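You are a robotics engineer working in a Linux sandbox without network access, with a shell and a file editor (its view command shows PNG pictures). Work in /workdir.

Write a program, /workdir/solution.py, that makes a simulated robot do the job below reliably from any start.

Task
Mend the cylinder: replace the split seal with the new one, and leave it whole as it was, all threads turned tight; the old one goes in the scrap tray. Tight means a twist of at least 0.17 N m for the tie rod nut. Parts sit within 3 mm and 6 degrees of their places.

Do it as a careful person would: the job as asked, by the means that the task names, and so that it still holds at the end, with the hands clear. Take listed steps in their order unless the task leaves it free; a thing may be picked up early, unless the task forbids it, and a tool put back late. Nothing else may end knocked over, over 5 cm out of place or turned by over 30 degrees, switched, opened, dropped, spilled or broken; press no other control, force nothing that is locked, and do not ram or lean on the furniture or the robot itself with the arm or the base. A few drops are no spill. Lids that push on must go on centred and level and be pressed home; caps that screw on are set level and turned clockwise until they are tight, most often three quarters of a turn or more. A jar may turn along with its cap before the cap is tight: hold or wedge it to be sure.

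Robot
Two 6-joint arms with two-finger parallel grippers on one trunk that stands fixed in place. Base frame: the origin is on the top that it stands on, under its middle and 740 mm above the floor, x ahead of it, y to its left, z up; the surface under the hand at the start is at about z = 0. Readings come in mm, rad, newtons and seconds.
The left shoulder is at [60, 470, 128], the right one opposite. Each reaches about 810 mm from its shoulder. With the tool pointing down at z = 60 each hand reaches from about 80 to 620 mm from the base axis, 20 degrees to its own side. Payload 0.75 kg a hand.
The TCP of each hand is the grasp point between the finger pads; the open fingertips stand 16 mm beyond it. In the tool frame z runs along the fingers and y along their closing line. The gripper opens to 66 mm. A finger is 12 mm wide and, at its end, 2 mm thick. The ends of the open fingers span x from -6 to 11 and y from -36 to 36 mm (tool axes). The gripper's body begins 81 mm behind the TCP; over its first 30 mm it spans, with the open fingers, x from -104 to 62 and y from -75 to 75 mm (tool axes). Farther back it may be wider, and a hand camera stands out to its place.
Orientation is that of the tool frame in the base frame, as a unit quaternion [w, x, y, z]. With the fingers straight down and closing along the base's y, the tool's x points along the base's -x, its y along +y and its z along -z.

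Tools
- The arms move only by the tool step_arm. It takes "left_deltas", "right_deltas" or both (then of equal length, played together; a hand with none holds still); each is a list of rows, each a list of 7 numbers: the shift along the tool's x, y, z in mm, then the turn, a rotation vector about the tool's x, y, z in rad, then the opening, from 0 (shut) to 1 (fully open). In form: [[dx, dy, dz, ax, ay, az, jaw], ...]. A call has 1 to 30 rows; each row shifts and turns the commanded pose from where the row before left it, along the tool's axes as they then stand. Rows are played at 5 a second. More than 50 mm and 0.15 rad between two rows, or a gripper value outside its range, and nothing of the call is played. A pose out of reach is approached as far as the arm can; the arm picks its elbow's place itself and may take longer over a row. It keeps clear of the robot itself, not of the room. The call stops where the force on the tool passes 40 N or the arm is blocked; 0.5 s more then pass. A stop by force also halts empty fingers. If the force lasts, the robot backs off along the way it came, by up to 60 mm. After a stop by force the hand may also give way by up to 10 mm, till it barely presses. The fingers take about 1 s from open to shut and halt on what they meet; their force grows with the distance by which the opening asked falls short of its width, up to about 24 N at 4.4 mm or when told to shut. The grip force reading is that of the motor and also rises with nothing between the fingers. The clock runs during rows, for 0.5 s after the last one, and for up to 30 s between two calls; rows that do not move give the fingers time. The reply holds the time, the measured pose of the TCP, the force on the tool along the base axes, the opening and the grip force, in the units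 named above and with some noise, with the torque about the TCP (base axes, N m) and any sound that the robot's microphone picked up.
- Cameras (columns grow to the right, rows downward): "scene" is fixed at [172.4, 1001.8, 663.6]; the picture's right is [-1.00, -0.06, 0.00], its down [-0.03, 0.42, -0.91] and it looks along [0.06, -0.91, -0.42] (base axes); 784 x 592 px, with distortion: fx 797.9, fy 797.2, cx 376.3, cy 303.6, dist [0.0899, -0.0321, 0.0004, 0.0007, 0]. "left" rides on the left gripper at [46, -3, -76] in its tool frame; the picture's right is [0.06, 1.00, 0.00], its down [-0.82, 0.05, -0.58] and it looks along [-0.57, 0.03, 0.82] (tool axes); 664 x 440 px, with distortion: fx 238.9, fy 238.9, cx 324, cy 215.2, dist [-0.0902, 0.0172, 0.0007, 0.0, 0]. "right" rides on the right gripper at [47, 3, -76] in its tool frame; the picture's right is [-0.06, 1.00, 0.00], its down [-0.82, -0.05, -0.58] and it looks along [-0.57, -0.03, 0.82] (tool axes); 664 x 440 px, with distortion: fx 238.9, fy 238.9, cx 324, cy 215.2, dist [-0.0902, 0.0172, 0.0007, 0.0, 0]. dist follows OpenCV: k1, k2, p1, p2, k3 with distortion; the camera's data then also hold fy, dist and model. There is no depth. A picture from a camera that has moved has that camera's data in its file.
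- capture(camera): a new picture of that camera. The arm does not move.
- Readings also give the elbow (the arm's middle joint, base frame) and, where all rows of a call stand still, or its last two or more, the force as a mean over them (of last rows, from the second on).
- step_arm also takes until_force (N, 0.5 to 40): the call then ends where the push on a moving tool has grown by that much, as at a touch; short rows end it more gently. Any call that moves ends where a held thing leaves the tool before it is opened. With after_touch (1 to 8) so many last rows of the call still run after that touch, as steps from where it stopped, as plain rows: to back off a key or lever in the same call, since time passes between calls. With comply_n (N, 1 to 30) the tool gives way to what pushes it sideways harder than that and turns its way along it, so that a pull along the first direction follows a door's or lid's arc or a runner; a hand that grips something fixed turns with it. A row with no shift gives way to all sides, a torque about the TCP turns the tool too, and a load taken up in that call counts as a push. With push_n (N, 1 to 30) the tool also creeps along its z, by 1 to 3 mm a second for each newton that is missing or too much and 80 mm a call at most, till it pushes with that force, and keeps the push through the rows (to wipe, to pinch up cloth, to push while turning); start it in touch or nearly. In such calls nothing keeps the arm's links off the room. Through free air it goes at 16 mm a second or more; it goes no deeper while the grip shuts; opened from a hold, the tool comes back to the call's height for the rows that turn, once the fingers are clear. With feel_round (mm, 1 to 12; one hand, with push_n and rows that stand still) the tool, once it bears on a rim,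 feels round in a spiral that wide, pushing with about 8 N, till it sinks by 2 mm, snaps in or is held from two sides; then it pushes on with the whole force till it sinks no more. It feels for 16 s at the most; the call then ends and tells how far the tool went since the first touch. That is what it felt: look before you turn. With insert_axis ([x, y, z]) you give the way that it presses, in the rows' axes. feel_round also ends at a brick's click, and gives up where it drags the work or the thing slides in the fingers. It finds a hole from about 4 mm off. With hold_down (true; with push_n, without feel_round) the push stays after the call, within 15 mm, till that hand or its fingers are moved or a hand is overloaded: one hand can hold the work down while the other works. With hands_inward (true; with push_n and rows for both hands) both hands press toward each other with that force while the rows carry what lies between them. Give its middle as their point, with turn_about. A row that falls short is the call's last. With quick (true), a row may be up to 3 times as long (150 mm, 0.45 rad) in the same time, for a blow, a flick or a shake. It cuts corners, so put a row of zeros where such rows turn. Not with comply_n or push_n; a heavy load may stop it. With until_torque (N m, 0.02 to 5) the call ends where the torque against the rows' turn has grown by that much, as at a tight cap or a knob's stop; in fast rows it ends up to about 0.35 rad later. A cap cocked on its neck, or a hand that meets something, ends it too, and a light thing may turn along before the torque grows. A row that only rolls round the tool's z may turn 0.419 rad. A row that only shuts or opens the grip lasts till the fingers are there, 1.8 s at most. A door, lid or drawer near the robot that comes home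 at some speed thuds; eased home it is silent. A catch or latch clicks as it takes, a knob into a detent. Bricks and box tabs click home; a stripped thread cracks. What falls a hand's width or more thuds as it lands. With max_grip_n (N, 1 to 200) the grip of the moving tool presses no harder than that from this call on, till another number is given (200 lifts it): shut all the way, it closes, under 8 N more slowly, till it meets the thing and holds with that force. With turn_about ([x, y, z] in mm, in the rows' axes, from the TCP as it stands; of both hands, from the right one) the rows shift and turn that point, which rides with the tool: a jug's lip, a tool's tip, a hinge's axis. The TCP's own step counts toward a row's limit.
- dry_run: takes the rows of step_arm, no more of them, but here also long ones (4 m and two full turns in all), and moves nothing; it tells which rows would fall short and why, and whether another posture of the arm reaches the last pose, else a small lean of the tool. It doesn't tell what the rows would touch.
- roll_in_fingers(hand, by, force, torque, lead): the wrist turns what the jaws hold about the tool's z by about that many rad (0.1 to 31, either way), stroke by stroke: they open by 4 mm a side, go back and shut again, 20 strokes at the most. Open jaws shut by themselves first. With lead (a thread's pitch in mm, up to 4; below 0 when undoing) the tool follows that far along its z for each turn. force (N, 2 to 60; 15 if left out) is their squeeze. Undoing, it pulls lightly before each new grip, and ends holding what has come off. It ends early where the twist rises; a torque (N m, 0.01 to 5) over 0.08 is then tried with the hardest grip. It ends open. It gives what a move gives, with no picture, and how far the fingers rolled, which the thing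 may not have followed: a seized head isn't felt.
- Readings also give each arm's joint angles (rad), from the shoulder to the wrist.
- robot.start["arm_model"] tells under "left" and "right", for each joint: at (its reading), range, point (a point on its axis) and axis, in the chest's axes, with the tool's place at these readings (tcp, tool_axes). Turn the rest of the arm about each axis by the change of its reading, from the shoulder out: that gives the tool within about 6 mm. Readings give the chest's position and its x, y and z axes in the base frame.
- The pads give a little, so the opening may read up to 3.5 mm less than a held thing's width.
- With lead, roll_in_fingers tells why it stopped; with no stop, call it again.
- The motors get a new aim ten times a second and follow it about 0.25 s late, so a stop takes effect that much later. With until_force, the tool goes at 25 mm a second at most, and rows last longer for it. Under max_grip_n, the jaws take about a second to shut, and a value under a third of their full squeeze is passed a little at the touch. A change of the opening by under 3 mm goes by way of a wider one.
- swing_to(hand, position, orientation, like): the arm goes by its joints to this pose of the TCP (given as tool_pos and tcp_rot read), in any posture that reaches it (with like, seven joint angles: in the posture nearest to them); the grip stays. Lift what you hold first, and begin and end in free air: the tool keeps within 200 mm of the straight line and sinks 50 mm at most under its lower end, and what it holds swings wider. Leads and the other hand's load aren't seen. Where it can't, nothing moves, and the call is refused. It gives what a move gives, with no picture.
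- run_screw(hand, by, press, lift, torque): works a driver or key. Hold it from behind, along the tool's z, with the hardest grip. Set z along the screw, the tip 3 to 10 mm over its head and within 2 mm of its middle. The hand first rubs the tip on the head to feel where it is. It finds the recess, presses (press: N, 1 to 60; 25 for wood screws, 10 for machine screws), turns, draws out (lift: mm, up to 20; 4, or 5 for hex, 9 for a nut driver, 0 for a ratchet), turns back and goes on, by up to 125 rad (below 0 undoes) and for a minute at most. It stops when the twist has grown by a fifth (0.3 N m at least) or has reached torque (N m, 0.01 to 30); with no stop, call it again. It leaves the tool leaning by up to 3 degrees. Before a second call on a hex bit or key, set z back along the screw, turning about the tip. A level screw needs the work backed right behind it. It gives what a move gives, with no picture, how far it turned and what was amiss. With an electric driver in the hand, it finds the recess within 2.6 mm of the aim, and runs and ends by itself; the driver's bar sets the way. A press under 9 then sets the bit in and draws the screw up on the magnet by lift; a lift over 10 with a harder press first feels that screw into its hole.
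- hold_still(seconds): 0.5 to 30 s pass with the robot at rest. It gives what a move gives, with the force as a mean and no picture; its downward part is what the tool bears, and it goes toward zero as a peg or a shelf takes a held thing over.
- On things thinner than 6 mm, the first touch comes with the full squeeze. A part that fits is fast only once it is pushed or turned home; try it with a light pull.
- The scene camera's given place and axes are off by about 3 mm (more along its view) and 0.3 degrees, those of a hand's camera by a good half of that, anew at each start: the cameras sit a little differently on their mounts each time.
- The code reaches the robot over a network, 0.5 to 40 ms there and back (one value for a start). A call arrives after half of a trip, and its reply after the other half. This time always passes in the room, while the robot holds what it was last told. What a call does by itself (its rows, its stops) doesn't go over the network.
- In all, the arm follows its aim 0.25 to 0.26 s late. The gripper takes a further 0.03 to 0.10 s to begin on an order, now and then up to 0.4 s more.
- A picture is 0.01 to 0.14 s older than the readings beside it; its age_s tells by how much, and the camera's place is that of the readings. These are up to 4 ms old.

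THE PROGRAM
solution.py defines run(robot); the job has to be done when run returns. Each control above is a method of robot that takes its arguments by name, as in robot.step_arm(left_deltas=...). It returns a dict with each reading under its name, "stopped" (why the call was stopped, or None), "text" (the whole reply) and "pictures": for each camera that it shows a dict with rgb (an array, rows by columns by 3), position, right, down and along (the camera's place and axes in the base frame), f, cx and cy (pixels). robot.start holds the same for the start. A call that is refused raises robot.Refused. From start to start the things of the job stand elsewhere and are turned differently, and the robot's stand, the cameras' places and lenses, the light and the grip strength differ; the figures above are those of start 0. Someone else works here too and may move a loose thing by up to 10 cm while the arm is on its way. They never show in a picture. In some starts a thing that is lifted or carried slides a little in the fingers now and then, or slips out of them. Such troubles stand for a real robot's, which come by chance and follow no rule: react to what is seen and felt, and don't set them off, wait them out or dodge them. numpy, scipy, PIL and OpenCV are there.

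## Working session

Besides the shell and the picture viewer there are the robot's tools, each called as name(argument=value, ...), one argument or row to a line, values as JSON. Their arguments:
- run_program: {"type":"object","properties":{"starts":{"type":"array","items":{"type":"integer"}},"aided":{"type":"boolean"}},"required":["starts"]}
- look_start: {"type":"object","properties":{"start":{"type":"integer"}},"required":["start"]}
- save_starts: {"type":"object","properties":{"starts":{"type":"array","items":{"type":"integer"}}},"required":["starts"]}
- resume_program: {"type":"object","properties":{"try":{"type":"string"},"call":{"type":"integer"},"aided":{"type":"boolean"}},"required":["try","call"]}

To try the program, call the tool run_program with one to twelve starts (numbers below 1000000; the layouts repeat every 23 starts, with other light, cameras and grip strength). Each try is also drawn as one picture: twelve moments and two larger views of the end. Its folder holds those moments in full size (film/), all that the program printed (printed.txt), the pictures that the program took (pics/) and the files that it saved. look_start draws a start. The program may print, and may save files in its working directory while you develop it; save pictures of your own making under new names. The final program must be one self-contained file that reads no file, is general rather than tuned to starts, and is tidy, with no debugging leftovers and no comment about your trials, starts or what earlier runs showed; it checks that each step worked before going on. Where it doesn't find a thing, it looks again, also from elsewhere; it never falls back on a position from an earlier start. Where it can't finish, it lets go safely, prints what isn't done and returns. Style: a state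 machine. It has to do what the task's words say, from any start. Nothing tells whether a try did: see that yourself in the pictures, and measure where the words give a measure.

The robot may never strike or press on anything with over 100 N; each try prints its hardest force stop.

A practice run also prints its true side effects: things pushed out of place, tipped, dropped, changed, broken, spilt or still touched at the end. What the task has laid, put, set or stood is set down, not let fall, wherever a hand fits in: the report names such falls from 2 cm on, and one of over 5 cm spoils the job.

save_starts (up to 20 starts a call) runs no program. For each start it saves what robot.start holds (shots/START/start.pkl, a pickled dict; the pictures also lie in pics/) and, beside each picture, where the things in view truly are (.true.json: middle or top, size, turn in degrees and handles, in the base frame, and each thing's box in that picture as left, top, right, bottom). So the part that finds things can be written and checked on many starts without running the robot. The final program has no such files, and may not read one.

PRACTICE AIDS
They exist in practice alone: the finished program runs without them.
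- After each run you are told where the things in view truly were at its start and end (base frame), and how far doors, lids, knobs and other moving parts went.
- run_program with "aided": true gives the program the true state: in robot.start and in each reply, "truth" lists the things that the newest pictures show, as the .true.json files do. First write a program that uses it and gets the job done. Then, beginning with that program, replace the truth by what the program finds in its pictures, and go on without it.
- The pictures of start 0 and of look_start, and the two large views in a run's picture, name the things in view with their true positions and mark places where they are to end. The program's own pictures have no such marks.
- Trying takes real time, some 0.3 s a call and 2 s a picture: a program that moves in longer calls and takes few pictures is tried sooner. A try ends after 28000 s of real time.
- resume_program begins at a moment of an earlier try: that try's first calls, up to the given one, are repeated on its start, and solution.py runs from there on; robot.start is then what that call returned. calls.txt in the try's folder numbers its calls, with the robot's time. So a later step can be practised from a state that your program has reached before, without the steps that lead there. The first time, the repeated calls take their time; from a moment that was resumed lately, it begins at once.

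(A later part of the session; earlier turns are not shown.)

```bash
cd /workdir && cat src/i_job.py
```

```text
# --------------------------------------------------------------------------------------
# The job, as a state machine
# --------------------------------------------------------------------------------------


class State(Enum):
    SURVEY = auto()     # find the cylinder, the new seal, the tray and the free room
    CHOOSE = auto()     # pick the part whose turn it is
    UNSCREW = auto()    # turn a nut off its thread
    GRIP = auto()       # take hold of a part on the cylinder
    LIFT = auto()       # lift the held part clear, and see where it is to go
    PUT_BACK = auto()   # lower it again, because the piston rod has come with it
    PARK = auto()       # set it down on the bench
    SCRAP = auto()      # lay it in the scrap tray
    FETCH = auto()      # pick a part up from the bench
    FIT = auto()        # put it on the cylinder
    SCREW = auto()      # run a nut down to its seat
    TIGHTEN = auto()    # turn a nut tight
    SEARCH = auto()     # look for a part that is not where it was
    RECOVER = auto()    # get the hand free after a step that failed
    GIVE_UP = auto()
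    FINISH = auto()
    DONE = auto()


class Job:
    OVER_ROD = 205.0            # the height of the tool at which the fingers pass over the piston rod
    SWING = 2.85                # how far the wrist turns each way in a stroke
    TIGHT, ENOUGH = 0.215, 0.3  # twists as read, with the wrist's friction: the least to accept, and the most to give
    PATIENCE, STEPS = 12, 400   # the most failures with one part, and the most steps in all

    def __init__(self, robot):
        self.cell = Cell(robot)
        self.planner = Planner(self.cell)
        self.part, self.surveyed, self.failures = None, False, []
        self.distrust_grip = False

    def run(self):
        state = State.SURVEY
        for _ in range(self.STEPS):
            state = self.step(state)
            if state is State.DONE:
                return
        self.step(State.GIVE_UP)
        self.step(State.FINISH)

    def step(self, state):
        """Does the work of one state and gives the next."""
        try:
            return getattr(self, state.name.lower())()
        except (Trouble, self.cell.robot.Refused) as trouble:
            onward = self.setback(trouble, State.RECOVER)
            return {State.GIVE_UP: State.FINISH, State.FINISH: State.DONE}.get(state, onward)

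    def setback(self, what, state):
        """Notes a failure. Gives the state with which to go on, unless the part has failed too often."""
        print(f"Setback: {what}.")
        self.failures.append(self.part)
        return State.GIVE_UP if self.is_hopeless(self.part) else state

    def is_hopeless(self, part):
        return self.failures.count(part) >= self.PATIENCE

    # Finding things

    def survey(self):
        cell = self.cell
        for arm in cell.arms:
            cell.hover(arm, 400, 300)
            if not arm.calibrate(View(cell.robot.start["pictures"][arm.side])) and not arm.calibrate(arm.look()):
                raise Trouble(f"the {arm.side} camera does not show its fingers")
        views = [View(reply["pictures"]["scene"]) for reply in (cell.robot.start, cell.robot.capture(camera="scene"))]
        views = [view for view in views if cell.see_cylinder(view)][-1:]
        if not views and not any([cell.see_cylinder(arm.look()) for arm in cell.tour()]):
            raise Trouble("the cylinder is not found")
        self.list_parts()
        views += [cell.sight(35) for _ in cell.tour()]
        if not self.see_supplies(views):
            cell.map_bench(views)
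            if not any(self.see_supplies([view]) for view in self.views_around(cell.cylinder)):
                raise Trouble(f"the {'scrap tray' if cell.tray is None else 'new seal'} is not found")
        cell.map_bench(views)
        self.planner.reserve(self.old_seal, self.new_seal)
        self.surveyed = True
        return State.CHOOSE

    def see_supplies(self, views):
        """Looks for the new seal and the scrap tray, as far as they are not known. Tells whether both now are."""
        cell = self.cell
        seal = self.new_seal.where is Where.ON_BENCH or cell.see_standing(views, self.new_seal, 450)
        tray = cell.tray is not None or cell.see_tray(views, cell.cylinder, 500)
        return seal and tray

    def list_parts(self):
        cylinder = self.cell.cylinder
        self.nuts = [Part(f"{rank} nut", NUT_KIND, cylinder, TIE_RODS[corner])
                     for rank, corner in (("first", 0), ("second", 2), ("third", 1), ("fourth", 3))]
        self.head, self.barrel = Part("head", HEAD_KIND, cylinder), Part("barrel", BARREL_KIND, cylinder)
        self.old_seal, self.new_seal = Part("split seal", OLD_SEAL_KIND, cylinder), Part("new seal", NEW_SEAL_KIND, cylinder)
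        self.new_seal.where = Where.LOST
        self.cell.parts = [*self.nuts, self.head, self.barrel, self.old_seal, self.new_seal]

    def views_around(self, place):
        """Views down on the bench, from over a place and from ever farther round it."""
        for offset in (np.zeros(2), *circle(130, 4), *circle(280, 8)):
            found = self.planner.viewpoint(pose([*offset, 0]) @ place)
            if found:
                arm, tool = found
                self.cell.use(arm)
                self.cell.travel(tool)
                yield self.cell.sight(20)

    def search(self):
        cell, part = self.cell, self.part
        for view in self.views_around(part.pose):
            if apart(part.pose, part.home) < 60 and cell.see_mounted(view, part, (0, part.kind.rest, *part.kind.gates)):
                return State.CHOOSE
            if part is self.old_seal and cell.see_in_tray(view, part):
                part.where = Where.SCRAPPED
                return State.CHOOSE
            if cell.see_standing([view], part, 450):
                return State.CHOOSE
        raise Trouble(f"the {part.name} is not found")

    # The order of the work

    def pending(self):
        """The parts that still need work, in the order of the work, each with the state that begins it."""
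        work = [(part, State.SEARCH) for part in self.cell.parts if part.where is Where.LOST]
        if self.old_seal.where is Where.MOUNTED:
            work += [(part, State.UNSCREW if part.kind is NUT_KIND else State.GRIP)
                     for part in (*self.nuts, self.head, self.barrel, self.old_seal) if part.where is Where.MOUNTED]
        for part in (self.old_seal, self.new_seal, self.barrel, self.head, *self.nuts):
            if part.where in (Where.ON_BENCH, Where.HELD):
                work.append((part, State.FETCH if part.where is Where.ON_BENCH else State.LIFT))
            elif part.where is Where.MOUNTED and part.rise > 0:
                work.append((part, State.SCREW if part.kind is NUT_KIND else State.GRIP))
        return work + [(nut, State.TIGHTEN) for nut in self.nuts if not nut.tight]

    def choose(self):
        for part, state in self.pending():
            if not self.is_hopeless(part):
                self.part = part
                return state
        return State.FINISH

    # Working at the cylinder

    def way_in(self, part, heading):
        """The tool's poses over the cylinder, and just clear of a part on it; a leaning hand comes from behind."""
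        grip = part.grip(part.pose, heading)
        back = rot(Z * heading) @ X * (35 if part.kind.tilt > 0.5 else 0)
        return pose(Z * (self.OVER_ROD - grip[2, 3]) - back) @ grip, raised(grip, part.clear)

    def reach_in(self, part):
        """Brings the open fingers round a part on the cylinder, unless they are there."""
        cell, arm = self.cell, self.cell.arm
        heading = yaw_of(arm.tool)
        if np.linalg.norm(difference(part.grip(part.pose, heading), arm.tool)[:3]) > 8:
            grip = self.planner.removal(part)
            arm, heading = grip.arm, grip.heading
            cell.use(arm)
            arm.set_jaw(part.kind.opening)
            high, near = self.way_in(part, heading)
            cell.travel(high)
            cell.sight(20, needed=True)
            for share in (0.5, 1) if high[2, 3] - near[2, 3] > 60 else (1,):
                arm.move(between(high, near, share), 10)
                view = cell.sight(needed=True)
            if part.rise > 0:
                self.measure(view, part)
            arm.settle(near, part.kind.pad, (0.9, 0.9, 6))
            self.descend(part.grip(part.pose, heading), part)
        arm.settle(part.grip(part.pose, heading), part.kind.pad)

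    def descend(self, grip, part):
        """Lowers the open fingers round a part, and makes sure that they have not landed on something."""
        arm = self.cell.arm
        arm.move(grip, 5, touching=True)
        if arm.tool[2, 3] > grip[2, 3] + 10:
            raise Trouble(f"the fingers do not go down round the {part.name}")

    def measure(self, view, part):
        """Takes from a view how far a part stands over its seat."""
        rises = (0, THREAD / 2, THREAD) if part.kind is NUT_KIND else (part.rise,)
        if not self.cell.see_mounted(view, part, rises):
            part.where = Where.LOST
            raise Trouble(f"the {part.name} is not seen on the cylinder")

    def draw_back(self, part):
        """Takes the open fingers off a part on the cylinder. Gives the view from just over it."""
        arm = self.cell.arm
        high, near = self.way_in(part, yaw_of(arm.tool))
        arm.move(near, 6, touching=True)
        view = self.cell.sight()
        arm.move(high, 12)
        return view

    def regrip(self, nut, twist):
        """Turns the open fingers round a nut until the wrist has a twist, and shuts them on it."""
        arm = self.cell.arm
        arm.relax(nut.grip(nut.pose, yaw_of(arm.tool)))
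        arm.roll(twist - arm.twist)
        arm.set_jaw(0)
        if not self.cell.holds(nut):
            nut.where = Where.LOST
            raise Trouble(f"the fingers shut to {arm.opening:.0f} mm, not on the {nut.name}")

    def unscrew(self):
        cell, nut = self.cell, self.part
        self.reach_in(nut)
        arm, rise, nut.tight = cell.arm, nut.rise, False
        for _ in range(12):
            self.regrip(nut, self.SWING)
            rise += arm.roll(-2 * self.SWING) * PITCH / (2 * np.pi)
            nut.pose = raised(nut.home, min(rise, THREAD))
            if rise > THREAD + 0.4:
                break
            arm.set_jaw(nut.kind.opening)
        cell.take(nut)
        start = arm.tool
        arm.move(raised(start, 11), 4, touching=True)
        if arm.tool[2, 3] < start[2, 3] + 5 or not cell.holds(nut):
            arm.move(start, 4, touching=True)
            cell.let_go(Where.MOUNTED, raised(nut.home, THREAD / 2), nut.kind.opening)
            raise Trouble(f"the {nut.name} is still on its thread")
        return State.LIFT

    def grip(self):
        cell, part = self.cell, self.part
        self.reach_in(part)
        cell.sight()
        cell.arm.settle(part.grip(part.pose, yaw_of(cell.arm.tool)), part.kind.pad, (0.8, 0.8, 1.5))
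        cell.take(part)
        return State.LIFT

    def lift(self):
        cell, part, arm = self.cell, self.part, self.cell.arm
        if cell.load_is_over_seat:
            heading = yaw_of(arm.tool)
            for rise in (*sorted(part.kind.gates)[:-1], part.kind.hover):
                if rise > cell.load_rise + 8:
                    arm.move(part.carried_to(raised(part.home, rise), heading), 5, touching=True)
                    view = cell.sight()
                    if part is self.old_seal and rise == part.kind.gates[1] and cell.rod_follows(view):
                        return self.setback("the piston rod has come up with the seal", State.PUT_BACK)
        else:
            cell.rise(max(0, 40 - cell.load[2, 3]), 8)
            cell.sight()
        if self.distrust_grip:
            return State.PARK
        if part is self.old_seal:
            return State.SCRAP if self.planner.at_tray(part, arm) else State.PARK
        if self.old_seal.where is Where.MOUNTED or self.planner.fitting(part) is None:
            return State.PARK
        return State.FIT

    def put_back(self):
        cell, part, arm = self.cell, self.part, self.cell.arm
        arm.move(raised(part.taken_at, 20), 5, touching=True)
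        cell.sight()
        arm.settle(raised(part.taken_at, 20), part.kind.pad, (0.5, 0.5, 3))
        arm.move(raised(part.taken_at, -5), 3, touching=True)
        if arm.tool[2, 3] > part.taken_at[2, 3] + 5:
            return self.setback("the piston rod does not go back to its seat", State.PUT_BACK)
        cell.let_go(Where.MOUNTED, part.home, part.kind.opening)
        self.draw_back(part)
        return State.CHOOSE

    def fit(self):
        cell, part, arm, kind = self.cell, self.part, self.cell.arm, self.part.kind
        heading = self.planner.fitting(part)

        def goal(rise):
            return part.carried_to(raised(part.home, rise), None if kind is HEAD_KIND else heading)

        def passes(gate, press):
            """Lines the part up over a narrow place and lowers it through; after the last one, to its seat."""
            arm.move(goal(gate + 6), 6, touching=gate != kind.gates[0])
            cell.sight(needed=True)
            arm.settle(goal(gate + 6), part.in_hand[:3, 3], (0.6, 0.6, 3))
            if gate != kind.gates[-1]:
                arm.move(goal(gate - 12), 4, touching=True)
                return cell.load_rise < gate - 4
            arm.move(goal(kind.rest - press), 3, touching=True)
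            cell.sight()
            return cell.load_rise < kind.rest + 3
        cell.travel(goal(kind.hover + 4))
        cell.sight(20, needed=True)
        if self.planner.fitting(part) is None:
            return self.setback(f"the {part.name} has swung in the fingers", State.PARK)
        for gate in kind.gates:
            if not any(passes(gate, press) for press in (4.5, 7, 9)):
                raise Trouble(f"the {part.name} sticks {cell.load_rise:.0f} mm over its seat")
        cell.let_go(Where.MOUNTED, raised(part.home, kind.rest), kind.opening)
        if kind is not NUT_KIND:
            self.measure(self.draw_back(part), part)
            if part.rise > 0:
                return self.setback(f"the {part.name} stands {part.rise:.0f} mm over its seat", State.CHOOSE)
        return State.CHOOSE

    def screw(self):
        cell, nut = self.cell, self.part
        self.reach_in(nut)
        arm, before = cell.arm, nut.rise
        for _ in range(9):
            self.regrip(nut, -self.SWING)
            turned = arm.roll(2 * self.SWING, until_torque=0.17)
            seated = bool(arm.stopped)
            nut.pose = raised(nut.home, max(0.1, nut.rise - turned * PITCH / (2 * np.pi)))
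            arm.set_jaw(nut.kind.opening)
            if seated:
                break
        self.measure(self.draw_back(nut), nut)
        if nut.rise > 0:
            return self.setback(f"the {nut.name} has stopped {nut.rise:.0f} mm over its seat",
                                State.SCREW if nut.rise < before - 1.5 else State.UNSCREW)
        return State.CHOOSE

    def tighten(self):
        """Turns a nut in small steps until the twist is enough or has stopped growing."""
        cell, nut = self.cell, self.part
        self.reach_in(nut)
        arm, twists = cell.arm, []
        self.regrip(nut, -1.0)
        while arm.twist < self.SWING - 0.15 and sum(twist > 0.16 for twist in twists) < 6:
            arm.roll(0.1, pause=3)
            twists.append(arm.moment @ -arm.tool[:3, 2])
            if sum(twists[-2:]) / 2 > self.ENOUGH:
                break
        nut.tight = sum(sorted(twists)[-2:]) / 2 > self.TIGHT and cell.holds(nut)
        arm.set_jaw(nut.kind.opening)
        self.draw_back(nut)
        if not nut.tight:
            return self.setback(f"the twist on the {nut.name} has only reached {max(twists):.2f} N m",
                                State.TIGHTEN if max(twists) > 0.16 else State.SCREW)
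        return State.CHOOSE

    # Working at the bench

    def park(self):
        cell, part, arm = self.cell, self.part, self.cell.arm
        spot, heading = self.planner.parking(part)
        cell.travel(part.lowered_on(spot + Z * 25, heading))
        cell.sight()
        arm.move(part.lowered_on(spot - Z * 5, heading), 5, touching=True)
        hull = apply(cell.load, part.hull)
        if hull[:, 2].min() > 7:
            cell.fixtures.add(hull)
            raise Trouble(f"the {part.name} does not come down on the bench")
        cell.let_go(Where.ON_BENCH, part.at_rest(cell.load), wide_opening(part))
        self.distrust_grip = False
        cell.rise(part.clear + 25)
        if not cell.see_standing([cell.sight()], part, 60):
            part.where = Where.LOST
        return State.CHOOSE

    def scrap(self):
        cell, seal, arm = self.cell, self.part, self.cell.arm
        grip = self.planner.at_tray(seal, arm)

        def goal(height):
            return seal.lowered_on(cell.tray[:3, 3] + Z * (TRAY_FLOOR + height), grip.heading, grip.tilt)
        cell.travel(goal(40))
        if not cell.tray_is_there(cell.sight()):
            if not any(cell.see_tray([view], cell.tray, 200) for view in self.views_around(cell.tray)):
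                raise Trouble("the scrap tray is not found")
            return self.setback("the scrap tray has been moved", State.LIFT)
        arm.move(goal(1), 5, touching=True)
        cell.let_go(Where.SCRAPPED, cell.load, FULL_OPENING)
        cell.rise(45)
        if not cell.see_in_tray(cell.sight(), seal):
            seal.where = Where.LOST
        return State.CHOOSE

    def fetch(self):
        cell, part = self.cell, self.part
        grip = self.planner.fetching(part, part.pose) or self.planner.shifting(part)
        if not grip:
            part.where = Where.LOST
            raise Trouble(f"neither hand can get at the {part.name}")
        arm, planned, pad = grip.arm, part.pose, part.hold(part.pose)[1]

        def goal(height):
            turned = wrapped(azimuth(part.pose) - azimuth(planned)) if lying(planned) else 0
            return raised(part.grip(part.pose, grip.heading + turned, grip.tilt), height)
        cell.use(arm)
        arm.set_jaw(wide_opening(part))
        for approach, height in ((cell.travel, part.clear + 35), (lambda tool: arm.move(tool, 8), part.clear)):
            approach(goal(height))
            if not cell.see_standing([cell.sight()], part, 130):
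                part.where = Where.LOST
            if part.where is Where.LOST or apart(part.pose, planned) > 12 or part.pose[:3, 2] @ planned[:3, 2] < 0.95:
                return self.setback(f"the {part.name} is not as it was last seen", State.CHOOSE)
        arm.settle(goal(part.clear), pad, (0.9, 0.9, 6))
        self.descend(goal(0), part)
        arm.settle(goal(0), pad, (0.7, 0.7, 2))
        cell.take(part)
        return State.LIFT

    # Ending

    def recover(self):
        cell, part, arm = self.cell, self.part, self.cell.arm
        if not self.surveyed:
            return State.SURVEY
        arm.relax()
        self.distrust_grip = bool(cell.held) and cell.holds(part)
        if self.distrust_grip:
            return State.LIFT
        if cell.held:
            cell.lose()
        arm.set_jaw(max(arm.jaw, part.kind.opening))
        height = self.OVER_ROD if apart(arm.tool, cell.cylinder) < 50 else 70
        arm.move(raised(arm.tool, max(0, height - arm.tool[2, 3])), 8, touching=True)
        return State.CHOOSE

    def give_up(self):
        """Frees the hand. The rest of the job goes on only if it is the split seal that could not be scrapped."""
        cell, part = self.cell, self.part
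        if cell.held and cell.holds(part) and not (cell.load_is_over_seat and cell.load_rise < part.kind.gates[0]):
            self.park()
        elif cell.held:
            cell.lose()
        elif part:
            cell.arm.set_jaw(max(cell.arm.jaw, part.kind.opening))
        if part and part is self.old_seal and apart(part.pose, part.home) > 60:
            return State.CHOOSE
        return State.FINISH

    def finish(self):
        if not self.surveyed:
            print("Not done: the cylinder has not been touched.")
            return State.DONE
        work = dict(reversed(self.pending()))
        if work:
            print("Not done: " + ", ".join(f"{part.name} ({state.name.lower()})" for part, state in work.items()))
        else:
            print("The cylinder has its new seal and is whole and tight; the split seal is in the scrap tray.")
        for arm in self.cell.arms:
            self.cell.withdraw(arm)
        return State.DONE


def run(robot):
    Job(robot).run()
```

```bash
cd /workdir && cat src/g_cell.py
```

```text
# --------------------------------------------------------------------------------------
# The parts, and what is known of the whole work place
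# --------------------------------------------------------------------------------------


@dataclass(frozen=True, eq=False)
class Kind:
    """What a sort of part looks like, how it is held and how it goes on the cylinder."""
    solids: list
    looks: Pattern
    corners: np.ndarray     # its outline from above
    height: float
    seat: float             # the height of its foot on the cylinder
    width: float            # the opening that is read when it is held
    opening: float          # the opening with which the fingers pass it on the cylinder
    contact: float          # the height on it at which the pads hold
    pad: tuple              # the same point in the tool's frame
    tilt: float             # the lean of the hand
    slant: float            # the hand's heading on the cylinder, give or take quarter turns; None for any
    hover: float            # how far over its seat it is free
    gates: tuple            # how far over its seat it meets a narrow place
    rest: float = 0.0       # how far over its seat it comes to rest when it is put on
    details: tuple = ()     # further solids, which show only from as near as the fingers


PAD = (3.5, 0, 10)
NUT_KIND = Kind(NUT, NUT_LOOKS, circle(11.5), 22, 132, 21.4, 28.7, 17, (0, 0, 10), 0.0, None, 34, (11,), 7, NUT_FACE)
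HEAD_KIND = Kind(HEAD, HEAD_LOOKS, box(50, 50, 24), 40, 110, 29.6, 42, 32, PAD, 0.25, None, 84, (64, 49, 28.5))
BARREL_KIND = Kind(BARREL, BARREL_LOOKS, circle(28.5), 80, 34, 55.3, 66, 62, PAD, 0.15, 0.0, 163, (140, 72, 30))
NEW_SEAL_KIND, OLD_SEAL_KIND = (
    Kind(solids, looks, circle(24.5), 14, 50, 47.2, 54, 11, (3, 0, 11), 0.97, np.pi / 4, 138, (124, 64, 15))
    for solids, looks in ((NEW_SEAL, NEW_SEAL_LOOKS), (OLD_SEAL, OLD_SEAL_LOOKS)))
WHOLE = (BASE + placed(BARREL, pose(Z * BARREL_KIND.seat)) + placed(HEAD, pose(Z * HEAD_KIND.seat))
         + [solid for corner in TIE_RODS for solid in placed(NUT, pose([*corner, NUT_KIND.seat]))])
FIXED_HULLS = (column(box(60, 80), 13), column(box(38, 54), 34), column(box(32, 32), 146), column(circle(8), 174))
MAST_HULLS = (column(circle(50), 110), column(box(80, 28, at=(-76, 0)), 440))
TRAY_HULL, TRAY_FLOOR = column(box(66, 56), 22), 4.0
PITCH, THREAD = 1.25, 7.0       # of the nuts: rise per turn, and rise until they are off
SEATED = 2.5                    # the most that a part on its seat may seem to stand over it
LEAN_BACK, LEAN_ON = -0.6, 0.97  # how far a hand at the bench can lean each way: a quarter turn in all
FALLEN_NUTS = [pose(Z * 11, rot(Z * turn) @ rot(Y * lean)) @ pose(-Z * 11)
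               for lean, turn in ((np.pi, 0), *((np.pi / 2, k * np.pi / 6) for k in range(12)))]


def fallen(T):
    return T[2, 2] < 0.7


def lying(T):
    return abs(T[2, 2]) < 0.7


def azimuth(T):
    """The way that the top of a lying part points."""
    return float(np.arctan2(T[1, 2], T[0, 2]))


def askew(T, heading):
    """How far a lying part turns when fingers with this heading shut on its sides or on its ends."""
    return wrapped(4 * (heading - azimuth(T))) / 4 if lying(T) else 0.0


class Where(Enum):
    MOUNTED = auto()
    HELD = auto()
    ON_BENCH = auto()
    SCRAPPED = auto()
    LOST = auto()


class Part:
    def __init__(self, name, kind, cylinder, at=(0, 0)):
        self.name, self.kind = name, kind
        self.home = self.pose = cylinder @ pose([*at, kind.seat])
        self.where = Where.MOUNTED
        self.hull = column(kind.corners, kind.height)
        self.in_hand = None     # its pose in the tool's frame while it is held
        self.taken_at = None    # the tool's pose when it was gripped
        self.heading = None     # that of the hand that set it down
        self.port = None        # the side of the head that has the port
        self.tight = kind is NUT_KIND

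    @property
    def rise(self):
        return self.pose[2, 3] - self.home[2, 3]

    @property
    def middle(self):
        return self.pose @ pose(Z * self.kind.height / 2)

    @property
    def clear(self):
        """How far over the grip the fingertips are clear of it."""
        return self.kind.height - self.hold(self.pose)[0] + 14

    def hold(self, place):
        """The height on it and the point of the tool at which it is held when it rests at a place."""
        return (self.kind.height / 2 + 1, PAD) if fallen(place) else (self.kind.contact, self.kind.pad)

    def grip(self, place, heading, tilt=None):
        """The tool's pose that grips the part where it rests at a place."""
        axes = hand_axes(heading, self.kind.tilt if tilt is None else tilt)
        contact, pad = self.hold(place)
        return pose(apply(place, Z * contact), axes) @ pose(-np.array(pad))

    def carried_to(self, place, heading=None):
        """The tool's pose that brings the held part to a place, turned there so that the hand has the heading."""
        tool = place @ inv(self.in_hand)
        if heading is None:
            return tool
        return pose(place[:3, 3], rot(Z * (heading - yaw_of(tool))) @ place[:3, :3]) @ inv(self.in_hand)

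    def lowered_on(self, spot, heading, tilt=None):
        """The tool's pose at which the held part touches down on a spot.

        If no tilt is given, the part stands upright, or as near to that by quarter turns as the hand can lean."""
        if tilt is None:
            x, y, z = self.in_hand[:3, 2]
            tilts = np.arctan2(-x, -z) * (abs(y) < 0.7) + np.array([0, -1, 1, -2, 2]) * np.pi / 2
            tilt = next(t for t in tilts if LEAN_BACK - 0.25 < t < LEAN_ON + 0.25).clip(LEAN_BACK - 0.05, LEAN_ON + 0.03)
        axes = hand_axes(heading, tilt)
        hull = apply(pose(R=axes) @ self.in_hand, self.hull)
        return pose(spot - [*hull[:, :2].mean(0), hull[:, 2].min()], axes)

    def at_rest(self, T, ground=0.0):
        """The pose in which it comes to rest from T on level ground: upright, on its side or on its top."""
        if not fallen(T):
            return upright(T, ground)
        half, lean = self.kind.height / 2, round(lean_of(T) / (np.pi / 2)) * np.pi / 2
        return pose([*apply(T, Z * half)[:2], ground + half], rot(Z * azimuth(T)) @ rot(Y * lean)) @ pose(-Z * half)


class Cell:
    """The arms, the bench and the parts: where all is, and the moves and looks that the job is made of."""

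    FLOOR, SAG = 90.0, 8.0      # how high a hand crosses the bench, and how far it and its load may hang under that

    def __init__(self, robot):
        self.robot = robot
        self.arms = [Arm(robot, side) for side in ("left", "right")]
        self.fixtures = Room()
        self.cylinder = self.tray = self.held = None
        self.parts = []

    def room(self, without=None):
        room = Room(self.fixtures.heights)
        if self.tray is not None and without is not self.tray:
            room.add(apply(self.tray, TRAY_HULL))
        for part in self.parts:
            if part is not without and part.where in (Where.MOUNTED, Where.ON_BENCH):
                room.add(apply(part.pose, part.hull))
        return room

    def map_bench(self, views):
        """Maps all that stands on the bench and has no part in the job."""
        known = [MAST_HULLS[0], apply(self.cylinder, FIXED_HULLS[0])]
        known += [apply(part.pose, part.hull) for part in self.parts if part.where is Where.ON_BENCH]
        known += [] if self.tray is None else [apply(self.tray, TRAY_HULL)]
        self.fixtures.carve(views, known)
        for hull in (*MAST_HULLS, *(apply(self.cylinder, hull) for hull in FIXED_HULLS)):
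            self.fixtures.add(hull)

    def in_tray(self, T):
        return self.tray is not None and (abs(apply(inv(self.tray), T[:3, 3])[:2]) < [55, 45]).all()

    def ground(self, T):
        """The height of the level ground under a place: the base plate, the tray or the bench."""
        if (abs(apply(inv(self.cylinder), T[:3, 3])[:2]) < [60, 80]).all():
            return 10.0
        return TRAY_FLOOR if self.in_tray(T) else 0.0

    def assembly(self, without=None):
        """The solids of the cylinder as it now stands, in its own frame."""
        solids = BASE + placed(ROD, pose(Z * ROD_SEAT))
        for part in self.parts:
            if part is not without and part.where is Where.MOUNTED:
                solids = solids + placed(part.kind.solids, inv(self.cylinder) @ part.pose)
        return solids

    # Moving

    @staticmethod
    def lookout(arm, y=400, z=300):
        """A pose over the arm's own side of the bench, from which its camera looks at the middle."""
        side = np.sign(arm.chain.points[0][1])
        return pose([250, side * y, z], hand_axes(-side * np.pi / 2))

    def hover(self, arm, y, z):
        """Takes an arm from one of its lookouts, or from where it starts, straight to another."""
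        self.arm = arm
        arm.follow(arm.sweep(arm.angles, arm.posture(self.lookout(arm, y, z)), 30))

    def tour(self):
        """Leads each hand in over the middle of the bench and back, with halts for looking."""
        for arm in self.arms:
            for y, z in ((400, 300), (230, 290), (60, 280)):
                self.hover(arm, y, z)
                yield arm
            self.hover(arm, 400, 300)

    def withdraw(self, arm):
        self.arm = arm
        if np.linalg.norm(difference(self.lookout(arm), arm.tool)[:3]) > 25:
            self.travel(self.lookout(arm))

    def use(self, arm):
        """Makes this the working arm, with the other one out of its way."""
        for other in self.arms:
            if other is not arm:
                self.withdraw(other)
        self.arm = arm

    def route(self, goal):
        """A way for the hand up, across and down to the goal, no higher than is needed; or None."""
        arm, room, points = self.arm, self.room(), hand_points(self.arm.opening)
        if self.held:
            points = np.vstack([points, apply(self.held.in_hand, self.held.hull)])
        try:
            ladders = [[arm.angles], [arm.posture(goal)]]
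        except OutOfReach:
            return None
        floor, best, best_merit = min(apart(arm.tool, goal), self.FLOOR), None, 2.5
        bent = [[], []]
        for level in np.arange(min(arm.tool[2, 3], goal[2, 3]), 350, 15):
            for ladder, off_plumb in zip(ladders, bent):
                height = level - arm.tool_at(ladder[-1])[2, 3]
                if height > 3:
                    rungs, straight = arm.climb(ladder[-1], height)
                    ladder += rungs
                    off_plumb += rungs if off_plumb or not straight else []
            ups, downs = ladders
            across = arm.sweep(ups[-1], downs[-1], 30)
            tools = [arm.tool_at(angles) for angles in (ups[-1], *across)]
            tools += [between(a, b, 0.5) for a, b in zip(tools, tools[1:])]
            swept = np.vstack([apply(tool, points) for tool in tools]) - Z * self.SAG
            gap = min(room.clearance(apply(arm.tool_at(angles), points)) for angles in (*bent[0], *bent[1], ups[-1]))
            gap = min(gap, room.clearance(swept), 16)
            merit = gap + 0.001 * min(swept[:, 2].min(), floor)
            if merit > best_merit:
                best, best_merit = ups[1:] + across + downs[-2::-1], merit
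            if gap == 16 and swept[:, 2].min() >= floor:
                break
        return best

    def travel(self, goal):
        path = self.route(goal)
        if path is None:
            raise Trouble(f"the {self.arm.side} hand has no free way to {goal[:3, 3].round()}")
        self.arm.follow(path)

    def rise(self, height, pace=10):
        self.arm.move(raised(self.arm.tool, height), pace)

    # Holding

    def holds(self, part):
        return abs(self.arm.opening - part.kind.width) < 3.5

    def take(self, part):
        """Shuts the fingers on a part."""
        arm = self.arm
        arm.relax()
        arm.set_jaw(0)
        if not self.holds(part):
            opening = arm.opening
            arm.set_jaw(part.kind.opening)
            raise Trouble(f"the fingers shut to {opening:.0f} mm, not on the {part.name}")
        squared = nudged(part.middle, [0, 0, 0, 0, 0, askew(part.pose, yaw_of(arm.tool))])
        part.in_hand = inv(arm.tool) @ squared @ inv(part.middle) @ part.pose
        part.in_hand[1, 3] -= apply(part.in_hand, Z * part.hold(part.pose)[0])[1]
        part.where, part.taken_at, self.held = Where.HELD, arm.tool, part

    def lose(self):
        """Gives up the held part as lost. A nut may land on its top, and is taken to have until it is seen otherwise."""
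        part = self.held
        place = upright(self.load) @ FALLEN_NUTS[0] if part.kind is NUT_KIND else self.load
        self.let_go(Where.LOST, place, part.kind.opening)

    def let_go(self, where, place, opening):
        part, self.held = self.held, None
        part.where, part.pose, part.heading = where, place, yaw_of(self.arm.tool)
        self.arm.relax()
        self.arm.set_jaw(opening)

    @property
    def load(self):
        """The pose of the held part."""
        return self.arm.tool @ self.held.in_hand

    @property
    def load_rise(self):
        return self.load[2, 3] - self.held.home[2, 3]

    @property
    def load_is_over_seat(self):
        return apart(self.load, self.held.home) < 12

    # Looking

    def sight(self, search=8, needed=False):
        """Takes a picture with the working hand, and corrects by it where the hand and its load are."""
        view, others = self.arm.look(), []
        if self.held:
            if not self.holds(self.held):
                raise Trouble(f"the {self.held.name} has left the fingers")
            self.see_load(view)
            others = [(self.held.kind.solids, self.load)]
        for reach in (search, 30) if needed else (search,):
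            if self.arm.locate(view, self.assembly(), self.cylinder, others, reach):
                return view
        if needed:
            raise Trouble("the cylinder is not seen as it should be")
        return view

    def see_load(self, view):
        """Finds how the held part lies in the fingers, where it may slide down and swing about the pads."""
        part, tool, guess = self.held, self.arm.tool, self.load
        solids, others = [*part.kind.solids, *part.kind.details], [(self.assembly(), self.cylinder)]
        to_nudge = np.kron(np.eye(2), tool[:3, :3])
        to_nudge[:3, 3:] = -cross_matrix(guess[:3, 3] - apply(tool, part.kind.pad)) @ tool[:3, :3]
        spread = to_nudge @ np.diag(np.square([2, 1, 3, 0.015, 0.08, 0.03])) @ to_nudge.T

        def fit(drop, swing):
            start = raised(nudged(guess, to_nudge @ [0, 0, 0, 0, swing, 0]), -drop)
            return Fit([view], solids, start, spread, others, search=6)
        best = fit(0, 0)
        if best.support < 0.72:
            slid = max((fit(drop, swing) for drop in (0, 4, 8) for swing in (0, -0.14, 0.14)), key=lambda f: f.support)
            best = slid if slid.support > best.support + 0.06 else best
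        if best.support > 0.45:
            part.in_hand = inv(tool) @ best.pose

    def rod_follows(self, view):
        """Whether the piston rod has come up with the held seal."""
        others = [(self.held.kind.solids, self.load), (BASE, self.cylinder)]
        stayed, lifted = (Fit([view], ROD, T, [1, 1, 1, 0.01, 0.01, 0.001], others, search=3)
                          for T in (raised(self.cylinder, ROD_SEAT), self.load @ pose(Z * (ROD_SEAT - self.held.kind.seat))))
        return lifted.support > stayed.support + 0.15

    def see_mounted(self, view, part, rises):
        """Looks for a part on the cylinder, at about these heights over its seat. Tells whether it was found."""
        others = [(self.assembly(part), self.cylinder)]
        fit = max((Fit([view], part.kind.solids, raised(part.home, rise), [1, 1, 3, 0.02, 0.02, 0.03], others, search=6)
                   for rise in rises), key=lambda f: f.support)
        if fit.support < 0.5 or fit.count < 15:
            return False
        rise = fit.pose[2, 3] - part.home[2, 3]
        part.where, part.pose = Where.MOUNTED, raised(part.home, rise * (rise > SEATED))
        return True

    def see_cylinder(self, view):
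        """Looks for the whole cylinder. From then on, places are reckoned from where this view shows it."""
        for score, guess in CYLINDER_LOOKS.candidates(view, np.array([280, 0]), 450):
            if score > CYLINDER_LOOKS.least:
                fit = Fit([view], WHOLE, guess, [8, 8, 3, 0.004, 0.004, 0.1], search=8)
                if fit.support > 0.55:
                    self.cylinder = upright(fit.pose)
                    view.camera = self.cylinder @ inv(fit.pose) @ view.camera
                    return True
        return False

    def see_tray(self, views, around, reach):
        found = [TRAY_LOOKS.candidates(view, around[:2, 3], reach, 1)[0] for view in views]
        score, place = max(found, key=lambda candidate: candidate[0])
        if score > TRAY_LOOKS.least:
            self.tray = place
        return score > TRAY_LOOKS.least

    def tray_is_there(self, view):
        """Whether the view shows the tray's floor all round the place of its middle."""
        floor = np.vstack([circle(radius, 24) for radius in (15, 30, 42)])
        pixels = view.project(apply(self.tray, np.c_[floor, np.full(len(floor), TRAY_FLOOR)]))
        u, v = np.round(pixels[view.shows(pixels)]).astype(int).T
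        layers = colour_layers(view)
        return len(u) > 15 and layers["orange"][v, u].mean() > 0.5 and layers["bench"][v, u].mean() < 0.15

    def see_in_tray(self, view, seal):
        fit = Fit([view], [Round(24, 0, 14, ANY, "th", bore=13)], upright(seal.pose, TRAY_FLOOR),
                  [8, 8, 2, 0.03, 0.03, 0.001], search=30)
        return fit.support > 0.45 and fit.count > 20 and self.in_tray(fit.pose)

    def see_standing(self, views, part, reach):
        """Looks for a part on the bench, at its place and within reach of it. Tells whether it was found."""
        fit = self.fit_standing(views[-1], part, part.pose) if part.where is Where.ON_BENCH else None
        if not fit or fit.support < 0.55:
            looks = part.kind.looks
            fits = [self.fit_standing(view, part, place) for view in views
                    for score, place in looks.candidates(view, part.pose[:2, 3], reach, 5) if score > looks.least]
            fit = max(filter(None, fits), key=lambda f: f.support, default=None)
            if not fit or fit.support < (0.75 if part.kind is NUT_KIND else 0.55):
                return False
        turn = wrapped(4 * (yaw_of(fit.pose) - yaw_of(part.pose))) / 4
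        standing = pose(fit.pose[:3, 3], rot(Z * (yaw_of(part.pose) + turn)))
        part.pose, part.where = fit.pose if fallen(fit.pose) else standing, Where.ON_BENCH
        if part.kind is HEAD_KIND:
            self.see_port(fit.views[0], part)
        return True

    def fit_standing(self, view, part, guess):
        """The best fit of a part that rests near a guessed place; None if that is hidden or another thing's place."""
        kind, others = part.kind, [(self.assembly(), self.cylinder)]

        def fitted(T):
            turn = 0.2 if fallen(T) else 0.12 if kind is HEAD_KIND else 0.001
            return Fit([view], kind.solids, part.at_rest(T, self.ground(T)), [5, 5, 2.5, 0.015, 0.015, turn],
                       others, search=14)

        def credit(fit):
            """Of stances that look alike, the one taken so far wins, and else an upright one."""
            axis = fit.pose[:3, 2]
            return fit.support + (0.08 if axis @ part.pose[:3, 2] > 0.9 else -0.1 if axis[2] < -0.7 else 0)
        best = fitted(guess)
        if kind is NUT_KIND and (best.support < 0.88 or part.where is Where.LOST):
            under = pose([*apply(best.pose, Z * kind.height / 2)[:2], 0])
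            best = max(best, *(fitted(under @ T) for T in (np.eye(4), *FALLEN_NUTS)), key=credit)
        middle = best.pose @ pose(Z * kind.height / 2)
        taken = any(other is not part and other.where is Where.ON_BENCH and other.kind is kind
                    and apart(other.middle, middle) < 14 for other in self.parts)
        fixed = kind is NUT_KIND and self.fixtures.height_at(middle[:3, 3]) > 60
        return None if taken or fixed or best.count < 20 else best

    @staticmethod
    def see_port(view, head):
        """Tells the four sides of the head apart by the blue collar of its port."""
        blue, shares = colour_layers(view)["blue"], []
        collar = np.mgrid[46:52, -7:8:2, 14:22:2].reshape(3, -1).T
        for side in range(4):
            pixels = view.project(apply(head.pose @ pose(R=rot(Z * side * np.pi / 2)), collar))
            u, v = np.round(pixels[view.shows(pixels)]).astype(int).T
            shares.append(blue[v, u].sum() / len(collar))
        side = int(np.argmax(shares))
        if shares[side] > 0.12 and sorted(shares)[-2] < 0.04:
            head.port = side if head.port is None else head.port
            head.pose = head.pose @ pose(R=rot(Z * (side - head.port) * np.pi / 2))
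```

```bash
cd /workdir && cat src/d_arm.py
```

```text
# --------------------------------------------------------------------------------------
# One arm: its kinematics, the error of its readings, and motion that allows for friction
# --------------------------------------------------------------------------------------

DOWN = np.diag([-1.0, 1.0, -1.0])
FULL_OPENING = 66.0


def hand_axes(heading, tilt=0.0):
    """The tool pointing down, then leant by tilt so that it points toward the heading."""
    return rot(Z * heading) @ rot(-Y * tilt) @ DOWN


def cross_matrix(v):
    return np.cross(np.eye(3), v)


def between(a, b, share):
    return nudged(a, share * difference(b, a))


class Chain:
    """The arm's joints, from the model that the robot gives."""

    def __init__(self, start, side):
        model = start["arm_model"][side]
        self.used = [i for i, axis in enumerate(model["axis"]) if np.linalg.norm(axis) > 0.5]
        chest = pose(start["chest position"], nearest_rotation(np.array(start["chest axes"]).T))
        self.rest = np.array(model["at"])[self.used]
        self.limits = np.array(model["range"])[self.used]
        self.points = apply(chest, np.array(model["point"])[self.used])
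        self.axes = unit(np.array(model["axis"])[self.used]) @ chest[:3, :3].T
        self.tool = chest @ pose(model["tcp"], nearest_rotation(np.array(model["tool_axes"]).T))

    def forward(self, angles):
        """The tool's pose and the Jacobian."""
        T, axes, points = np.eye(4), [], []
        for axis, point, turn in zip(self.axes, self.points, angles - self.rest):
            axes.append(T[:3, :3] @ axis)
            points.append(apply(T, point))
            R = rot(axis * turn)
            T = T @ pose(point - R @ point, R)
        T, axes = T @ self.tool, np.array(axes)
        return T, np.hstack([np.cross(axes, T[:3, 3] - np.array(points)), axes]).T

    def inverse(self, goal, angles):
        """The joint angles for a pose, near the given ones; None if it is out of reach."""
        scale = np.array([1, 1, 1, 200, 200, 200])
        for _ in range(40):
            T, J = self.forward(angles)
            miss, J = difference(goal, T) * scale, J * scale[:, None]
            if abs(miss).max() < 0.01:
                within = (angles > self.limits[:, 0] + 0.03) & (angles < self.limits[:, 1] - 0.03)
                return angles if within.all() else None
            step = np.linalg.solve(J.T @ J + 4 * np.eye(6), J.T @ miss)
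            angles = angles + step * min(1, 0.4 / abs(step).max())
        return None


class PoseError:
    """A Kalman filter for the step from the tool's pose as read to its true pose.

    Its state: joint offsets, joint sag under gravity, a shift of the world, a shift of the tool, and
    a remainder that wanders as the arm moves."""

    SPREAD = np.r_[0.012, 0.012, 0.015, 0.03, 0.03, 0.04, [0.01] * 6, 7, 7, 2, 0.003, 0.003, 0.01,
                   0.7, 0.7, 0.7, 0.003, 0.003, 0.003]
    REMAINDER = np.array([0.8, 0.8, 0.8, 0.006, 0.006, 0.006])

    def __init__(self, chain):
        self.chain = chain
        self.state = np.zeros(30)
        self.covariance = np.diag(np.r_[self.SPREAD, self.REMAINDER] ** 2)

    def design(self, angles):
        T, J = self.chain.forward(angles)
        weight_at = T[:3, :3] @ [-15, 0, -110]
        levers = J.T @ np.r_[-Z, np.cross(weight_at, -Z)]
        world, tool = np.eye(6), np.kron(np.eye(2), T[:3, :3])
        world[:3, 3:] = -cross_matrix(T[:3, 3] - [250, 0, 0])
        return np.hstack([J, J * levers / [400, 400, 300, 60, 60, 15], world, tool, np.eye(6)])

    def at(self, angles):
        return self.design(angles) @ self.state

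    def doubt(self, angles):
        H = self.design(angles)
        return H @ self.covariance @ H.T

    def wander(self, distance):
        kept = np.exp(-distance / 500 - 0.01)
        self.state[24:] *= kept
        self.covariance[24:] *= kept
        self.covariance[:, 24:] *= kept
        self.covariance[24:, 24:] += np.diag((1 - kept ** 2) * self.REMAINDER ** 2)

    def learn(self, angles, change, covariance):
        """Takes in that the error at these angles is now known to differ by change, with this covariance."""
        H, before = self.design(angles), self.doubt(angles)
        gain = self.covariance @ H.T @ np.linalg.inv(before)
        self.state += gain @ change
        self.covariance += gain @ (covariance - before) @ gain.T


class Trouble(Exception):
    """A step did not work out."""


class OutOfReach(Trouble):
    pass


class Arm:
    PLAY = np.array([3.2, 15.0, 8.5, 3.0, 5.0, 3.0]) / 1000     # how far a command leads a moving joint
    STICK = np.array([4.5, 21.0, 12.0, 5.5, 8.0, 5.0]) / 1000   # the lead at which a joint breaks loose
    JERK = np.array([1.0, 3.5, 1.6, 2.0, 2.5, 2.0]) / 1000      # how far off it then comes to rest

    def __init__(self, robot, side):
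        self.robot, self.side = robot, side
        self.chain = Chain(robot.start, side)
        self.sense = np.sign(self.chain.axes[0][2])     # the left arm's joints count the other way
        self.error = PoseError(self.chain)
        self.angles = self.chain.rest
        self.lead = np.zeros(6)
        self.read(robot.start)
        self.jaw = min(self.opening, FULL_OPENING)
        self.mount = inv(self.tool) @ View(robot.start["pictures"][side]).reported

    def read(self, reply):
        side, before = self.side, self.angles
        w, *vector = unit(np.array(reply[side + "_tcp_rot"], float))
        vector = np.array(vector)
        told = pose(reply[side + "_tool_pos"], np.eye(3) + 2 * cross_matrix(vector) @ (w * np.eye(3) + cross_matrix(vector)))
        angles = np.array(reply[side + "_joint angles"])[self.chain.used]
        T, J = self.chain.forward(angles)
        weights = np.array([0.05] * 3 + [0.0008] * 3) ** -2.0
        self.angles = angles + np.linalg.solve((J.T * weights) @ J + np.eye(6) / 0.0006 ** 2,
                                               J.T @ (weights * difference(told, T)))
        self.opening = float(reply[side + "_width"])
        self.force, self.moment = np.array(reply[side + "_ft_force"]), np.array(reply[side + "_moment"])
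        self.grip_force = float(reply[side + "_grasp_force"])
        self.stopped, self.reply = reply.get("stopped"), reply
        self.error.wander(abs(self.angles - before) @ [400, 400, 300, 200, 200, 60])
        return self.angles - before

    @property
    def tool(self):
        """The best estimate of the tool's true pose."""
        return self.tool_at(self.angles)

    @property
    def twist(self):
        """The last joint's angle, clockwise as the hand sees it."""
        return self.angles[5] * self.sense

    def bearing(self, T):
        """The heading from the shoulder to a place."""
        return float(np.arctan2(*(T[:2, 3] - self.chain.points[0][:2])[::-1]))

    def angles_for(self, goal, near):
        for _ in range(2):
            near = self.chain.inverse(nudged(goal, -self.error.at(near)), near)
            if near is None:
                raise OutOfReach(f"the {self.side} hand cannot reach {goal[:3, 3].round()}")
        return near

    def climb(self, angles, height):
        """Joint angles that take the tool straight up from a posture, or else by the shoulder alone.

        Tells also whether the way is straight."""
        try:
            path = self.line(angles, raised(self.tool_at(angles), height), 20)
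            if path[-1][2] > 0.5:
                return path, True
        except OutOfReach:
            pass
        return [angles + np.eye(6)[1] * height / self.chain.forward(angles)[1][2, 1]], False

    def rows(self, commands):
        """The rows that take the command through these joint angles."""
        poses = [self.chain.forward(angles)[0] for angles in (self.angles + self.lead, *commands)]
        changes = [inv(before) @ after for before, after in zip(poses, poses[1:])]
        return [[*T[:3, 3], *rot_log(T[:3, :3]), self.jaw / FULL_OPENING] for T in changes]

    def play(self, path, touching=False, **options):
        """Moves through a list of joint angles, each command leading its joint by the play.

        In free air, a joint that has slid some way shows anew where its friction lies."""
        previous, lead, run, commands = self.angles, self.lead, np.zeros(6), []
        for angles in path:
            step = np.where(abs(angles - previous) > 0.0002, angles - previous, 0)
            way = np.sign(step)
            lead = np.where(way != 0, way * np.maximum(way * lead, self.PLAY), lead)
            run = np.where(run * way < 0, 0, run) + step
            previous = previous + step
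            commands.append(previous + lead)
        self.send(self.rows(commands), **options)
        lead, sliding = commands[-1] - self.angles, np.sign(run) * self.PLAY
        if not touching:
            blend = sliding + 0.5 * (lead - sliding).clip(-self.PLAY, self.PLAY)
            lead = np.where(abs(run) > 2 * self.PLAY, blend, lead).clip(-self.STICK, self.STICK)
        self.lead = lead * (not self.stopped)
        if self.stopped:
            raise Trouble(self.stopped)

    def send(self, rows, **options):
        rows = [[float(value) for value in row] for row in rows]
        return self.read(self.robot.step_arm(**{self.side + "_deltas": rows}, **options))

    def posture(self, goal):
        """Joint angles for a pose, elbow up and wrist bent down."""
        shoulder = self.chain.points[0]
        bearing = np.arctan2(*(goal[:2, 3] - 230 * goal[:2, 2] - shoulder[:2])[::-1])
        twist = wrapped(bearing - yaw_of(goal))
        angles = np.array([bearing * self.sense, 0.2, 1.7, 0, 1.2, twist * self.sense])
        seed = self.chain.forward(angles)[0]
        for share in (0.5, 1):
            angles = self.angles_for(between(seed, goal, share), angles)
        if angles[4] < 0.2 or not 0.45 < angles[2] < 2.95:
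            raise OutOfReach(f"the {self.side} arm is ill placed at {goal[:3, 3].round()}")
        return angles

    def tool_at(self, angles):
        return nudged(self.chain.forward(angles)[0], self.error.at(angles))

    def line(self, angles, goal, pace):
        """Joint angles along the straight line from these to a pose, pace millimetres apart."""
        here, path = self.tool_at(angles), [angles]
        step = difference(goal, here)
        count = int(max(np.linalg.norm(step[:3]) / pace, np.linalg.norm(step[3:]) / 0.1)) + 1
        for k in range(1, count + 1):
            path.append(self.angles_for(between(here, goal, k / count), path[-1]))
        return path[1:]

    def sweep(self, first, last, pace):
        """Joint angles from one posture to another, all joints moving evenly."""
        speeds = [self.chain.forward(angles)[1] @ (last - first) for angles in (first, (first + last) / 2, last)]
        count = int(max(max(np.linalg.norm(v[:3]) / pace, np.linalg.norm(v[3:]) / 0.1) for v in speeds)) + 1
        return list(np.linspace(first, last, count + 1)[1:])

    def follow(self, path, **options):
        """Plays a path of any length."""
        path = path + path[-1:]
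        for k in range(0, len(path), 30):
            self.play(path[k:k + 30], **options)

    def move(self, goal, pace=20.0, **options):
        self.follow(self.line(self.angles, goal, pace), **options)

    def settle(self, goal, point=(0, 0, 0), within=(0.6, 0.6, 2.5), angle=0.015, tries=6):
        """Creeps to the goal, until the given point of the tool is within the given misses."""
        allowed = np.r_[within, angle, angle, angle]
        for _ in range(tries):
            tool = self.tool
            miss = difference(goal @ pose(point), tool @ pose(point))
            if (abs(miss) < allowed).all():
                return True
            J = self.chain.forward(self.angles)[1]
            J[:3] -= cross_matrix(tool[:3, :3] @ np.asarray(point, float)) @ J[3:]
            step = self.gentlest_step(J / allowed[:, None], miss / allowed)
            self.play([self.angles + step * share for share in (0.7, 1, 1)])
        return False

    def gentlest_step(self, J, miss):
        """Of all sets of joints to move, the one that should leave the least miss; reversals are rough."""
        best, best_cost = None, np.inf
        for choice in range(1, 64):
            joints = [j for j in range(6) if choice >> j & 1]
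            step = np.zeros(6)
            step[joints] = np.linalg.lstsq(J[:, joints], miss, rcond=None)[0]
            roughness = (step != 0) * (0.6 * self.JERK + 0.05 * abs(np.sign(step) * self.PLAY - self.lead))
            cost = np.sum((miss - J @ step) ** 2) + np.sum((J * roughness) ** 2)
            if cost < best_cost:
                best, best_cost = step, cost
        return best

    def relax(self, goal=None):
        """Takes the lead off the joints, so that they creep toward the goal or not at all."""
        angles = self.angles if goal is None else self.angles_for(goal, self.angles)
        self.send(self.rows([angles]))
        self.lead = angles - self.angles

    def set_jaw(self, opening, **options):
        self.jaw = min(opening, FULL_OPENING)
        self.lead = self.lead - self.send([[0, 0, 0, 0, 0, 0, self.jaw / FULL_OPENING]], **options)

    def roll(self, angle, pause=0, **options):
        """Turns the last joint alone, clockwise for a positive angle, then rests some rows. Tells how far it went."""
        count, jaw = int(abs(angle) / 0.41) + 1, self.jaw / FULL_OPENING
        moved = self.send([[0, 0, 0, 0, 0, angle / count, jaw]] * count + [[0] * 6 + [jaw]] * pause, **options)
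        self.lead = np.r_[self.lead[:5] - moved[:5], np.sign(moved[5]) * self.PLAY[5]] * (not self.stopped)
        return abs(moved[5])

    def look(self):
        view = View(self.robot.capture(camera=self.side)["pictures"][self.side])
        self.place_view(view)
        return view

    def place_view(self, view):
        tool = self.tool
        view.camera = tool @ self.mount
        Fingers(self.opening).hide(view, tool)

    def calibrate(self, view):
        """Finds where the camera sits on the hand from the outline of the open fingers."""
        view.camera, view.hidden[:] = self.mount, 0
        fit = Fit([view], [Fingers(self.opening)], np.eye(4), [2.5] * 3 + [0.003] * 3, search=12)
        if fit.support > 0.6:
            self.mount = inv(fit.pose) @ self.mount
        self.place_view(view)
        return fit.support > 0.6

    def locate(self, view, solids, T, others=(), search=8):
        """Corrects the tool's pose by a fixed body in the view. Gives the fit, or None if it is not seen."""
        to_body = -np.eye(6)
        to_body[:3, 3:] = cross_matrix(T[:3, 3] - self.tool[:3, 3])
        fit = Fit([view], solids, T, to_body @ self.error.doubt(self.angles) @ to_body.T, others, search)
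        if fit.support < 0.5 or fit.count < 40:
            return None
        to_tool = np.linalg.inv(to_body)
        change = difference(T @ inv(fit.pose) @ self.tool, self.tool)
        self.error.learn(self.angles, change, to_tool @ np.linalg.inv(fit.information) @ to_tool.T)
        self.place_view(view)
        return fit
```

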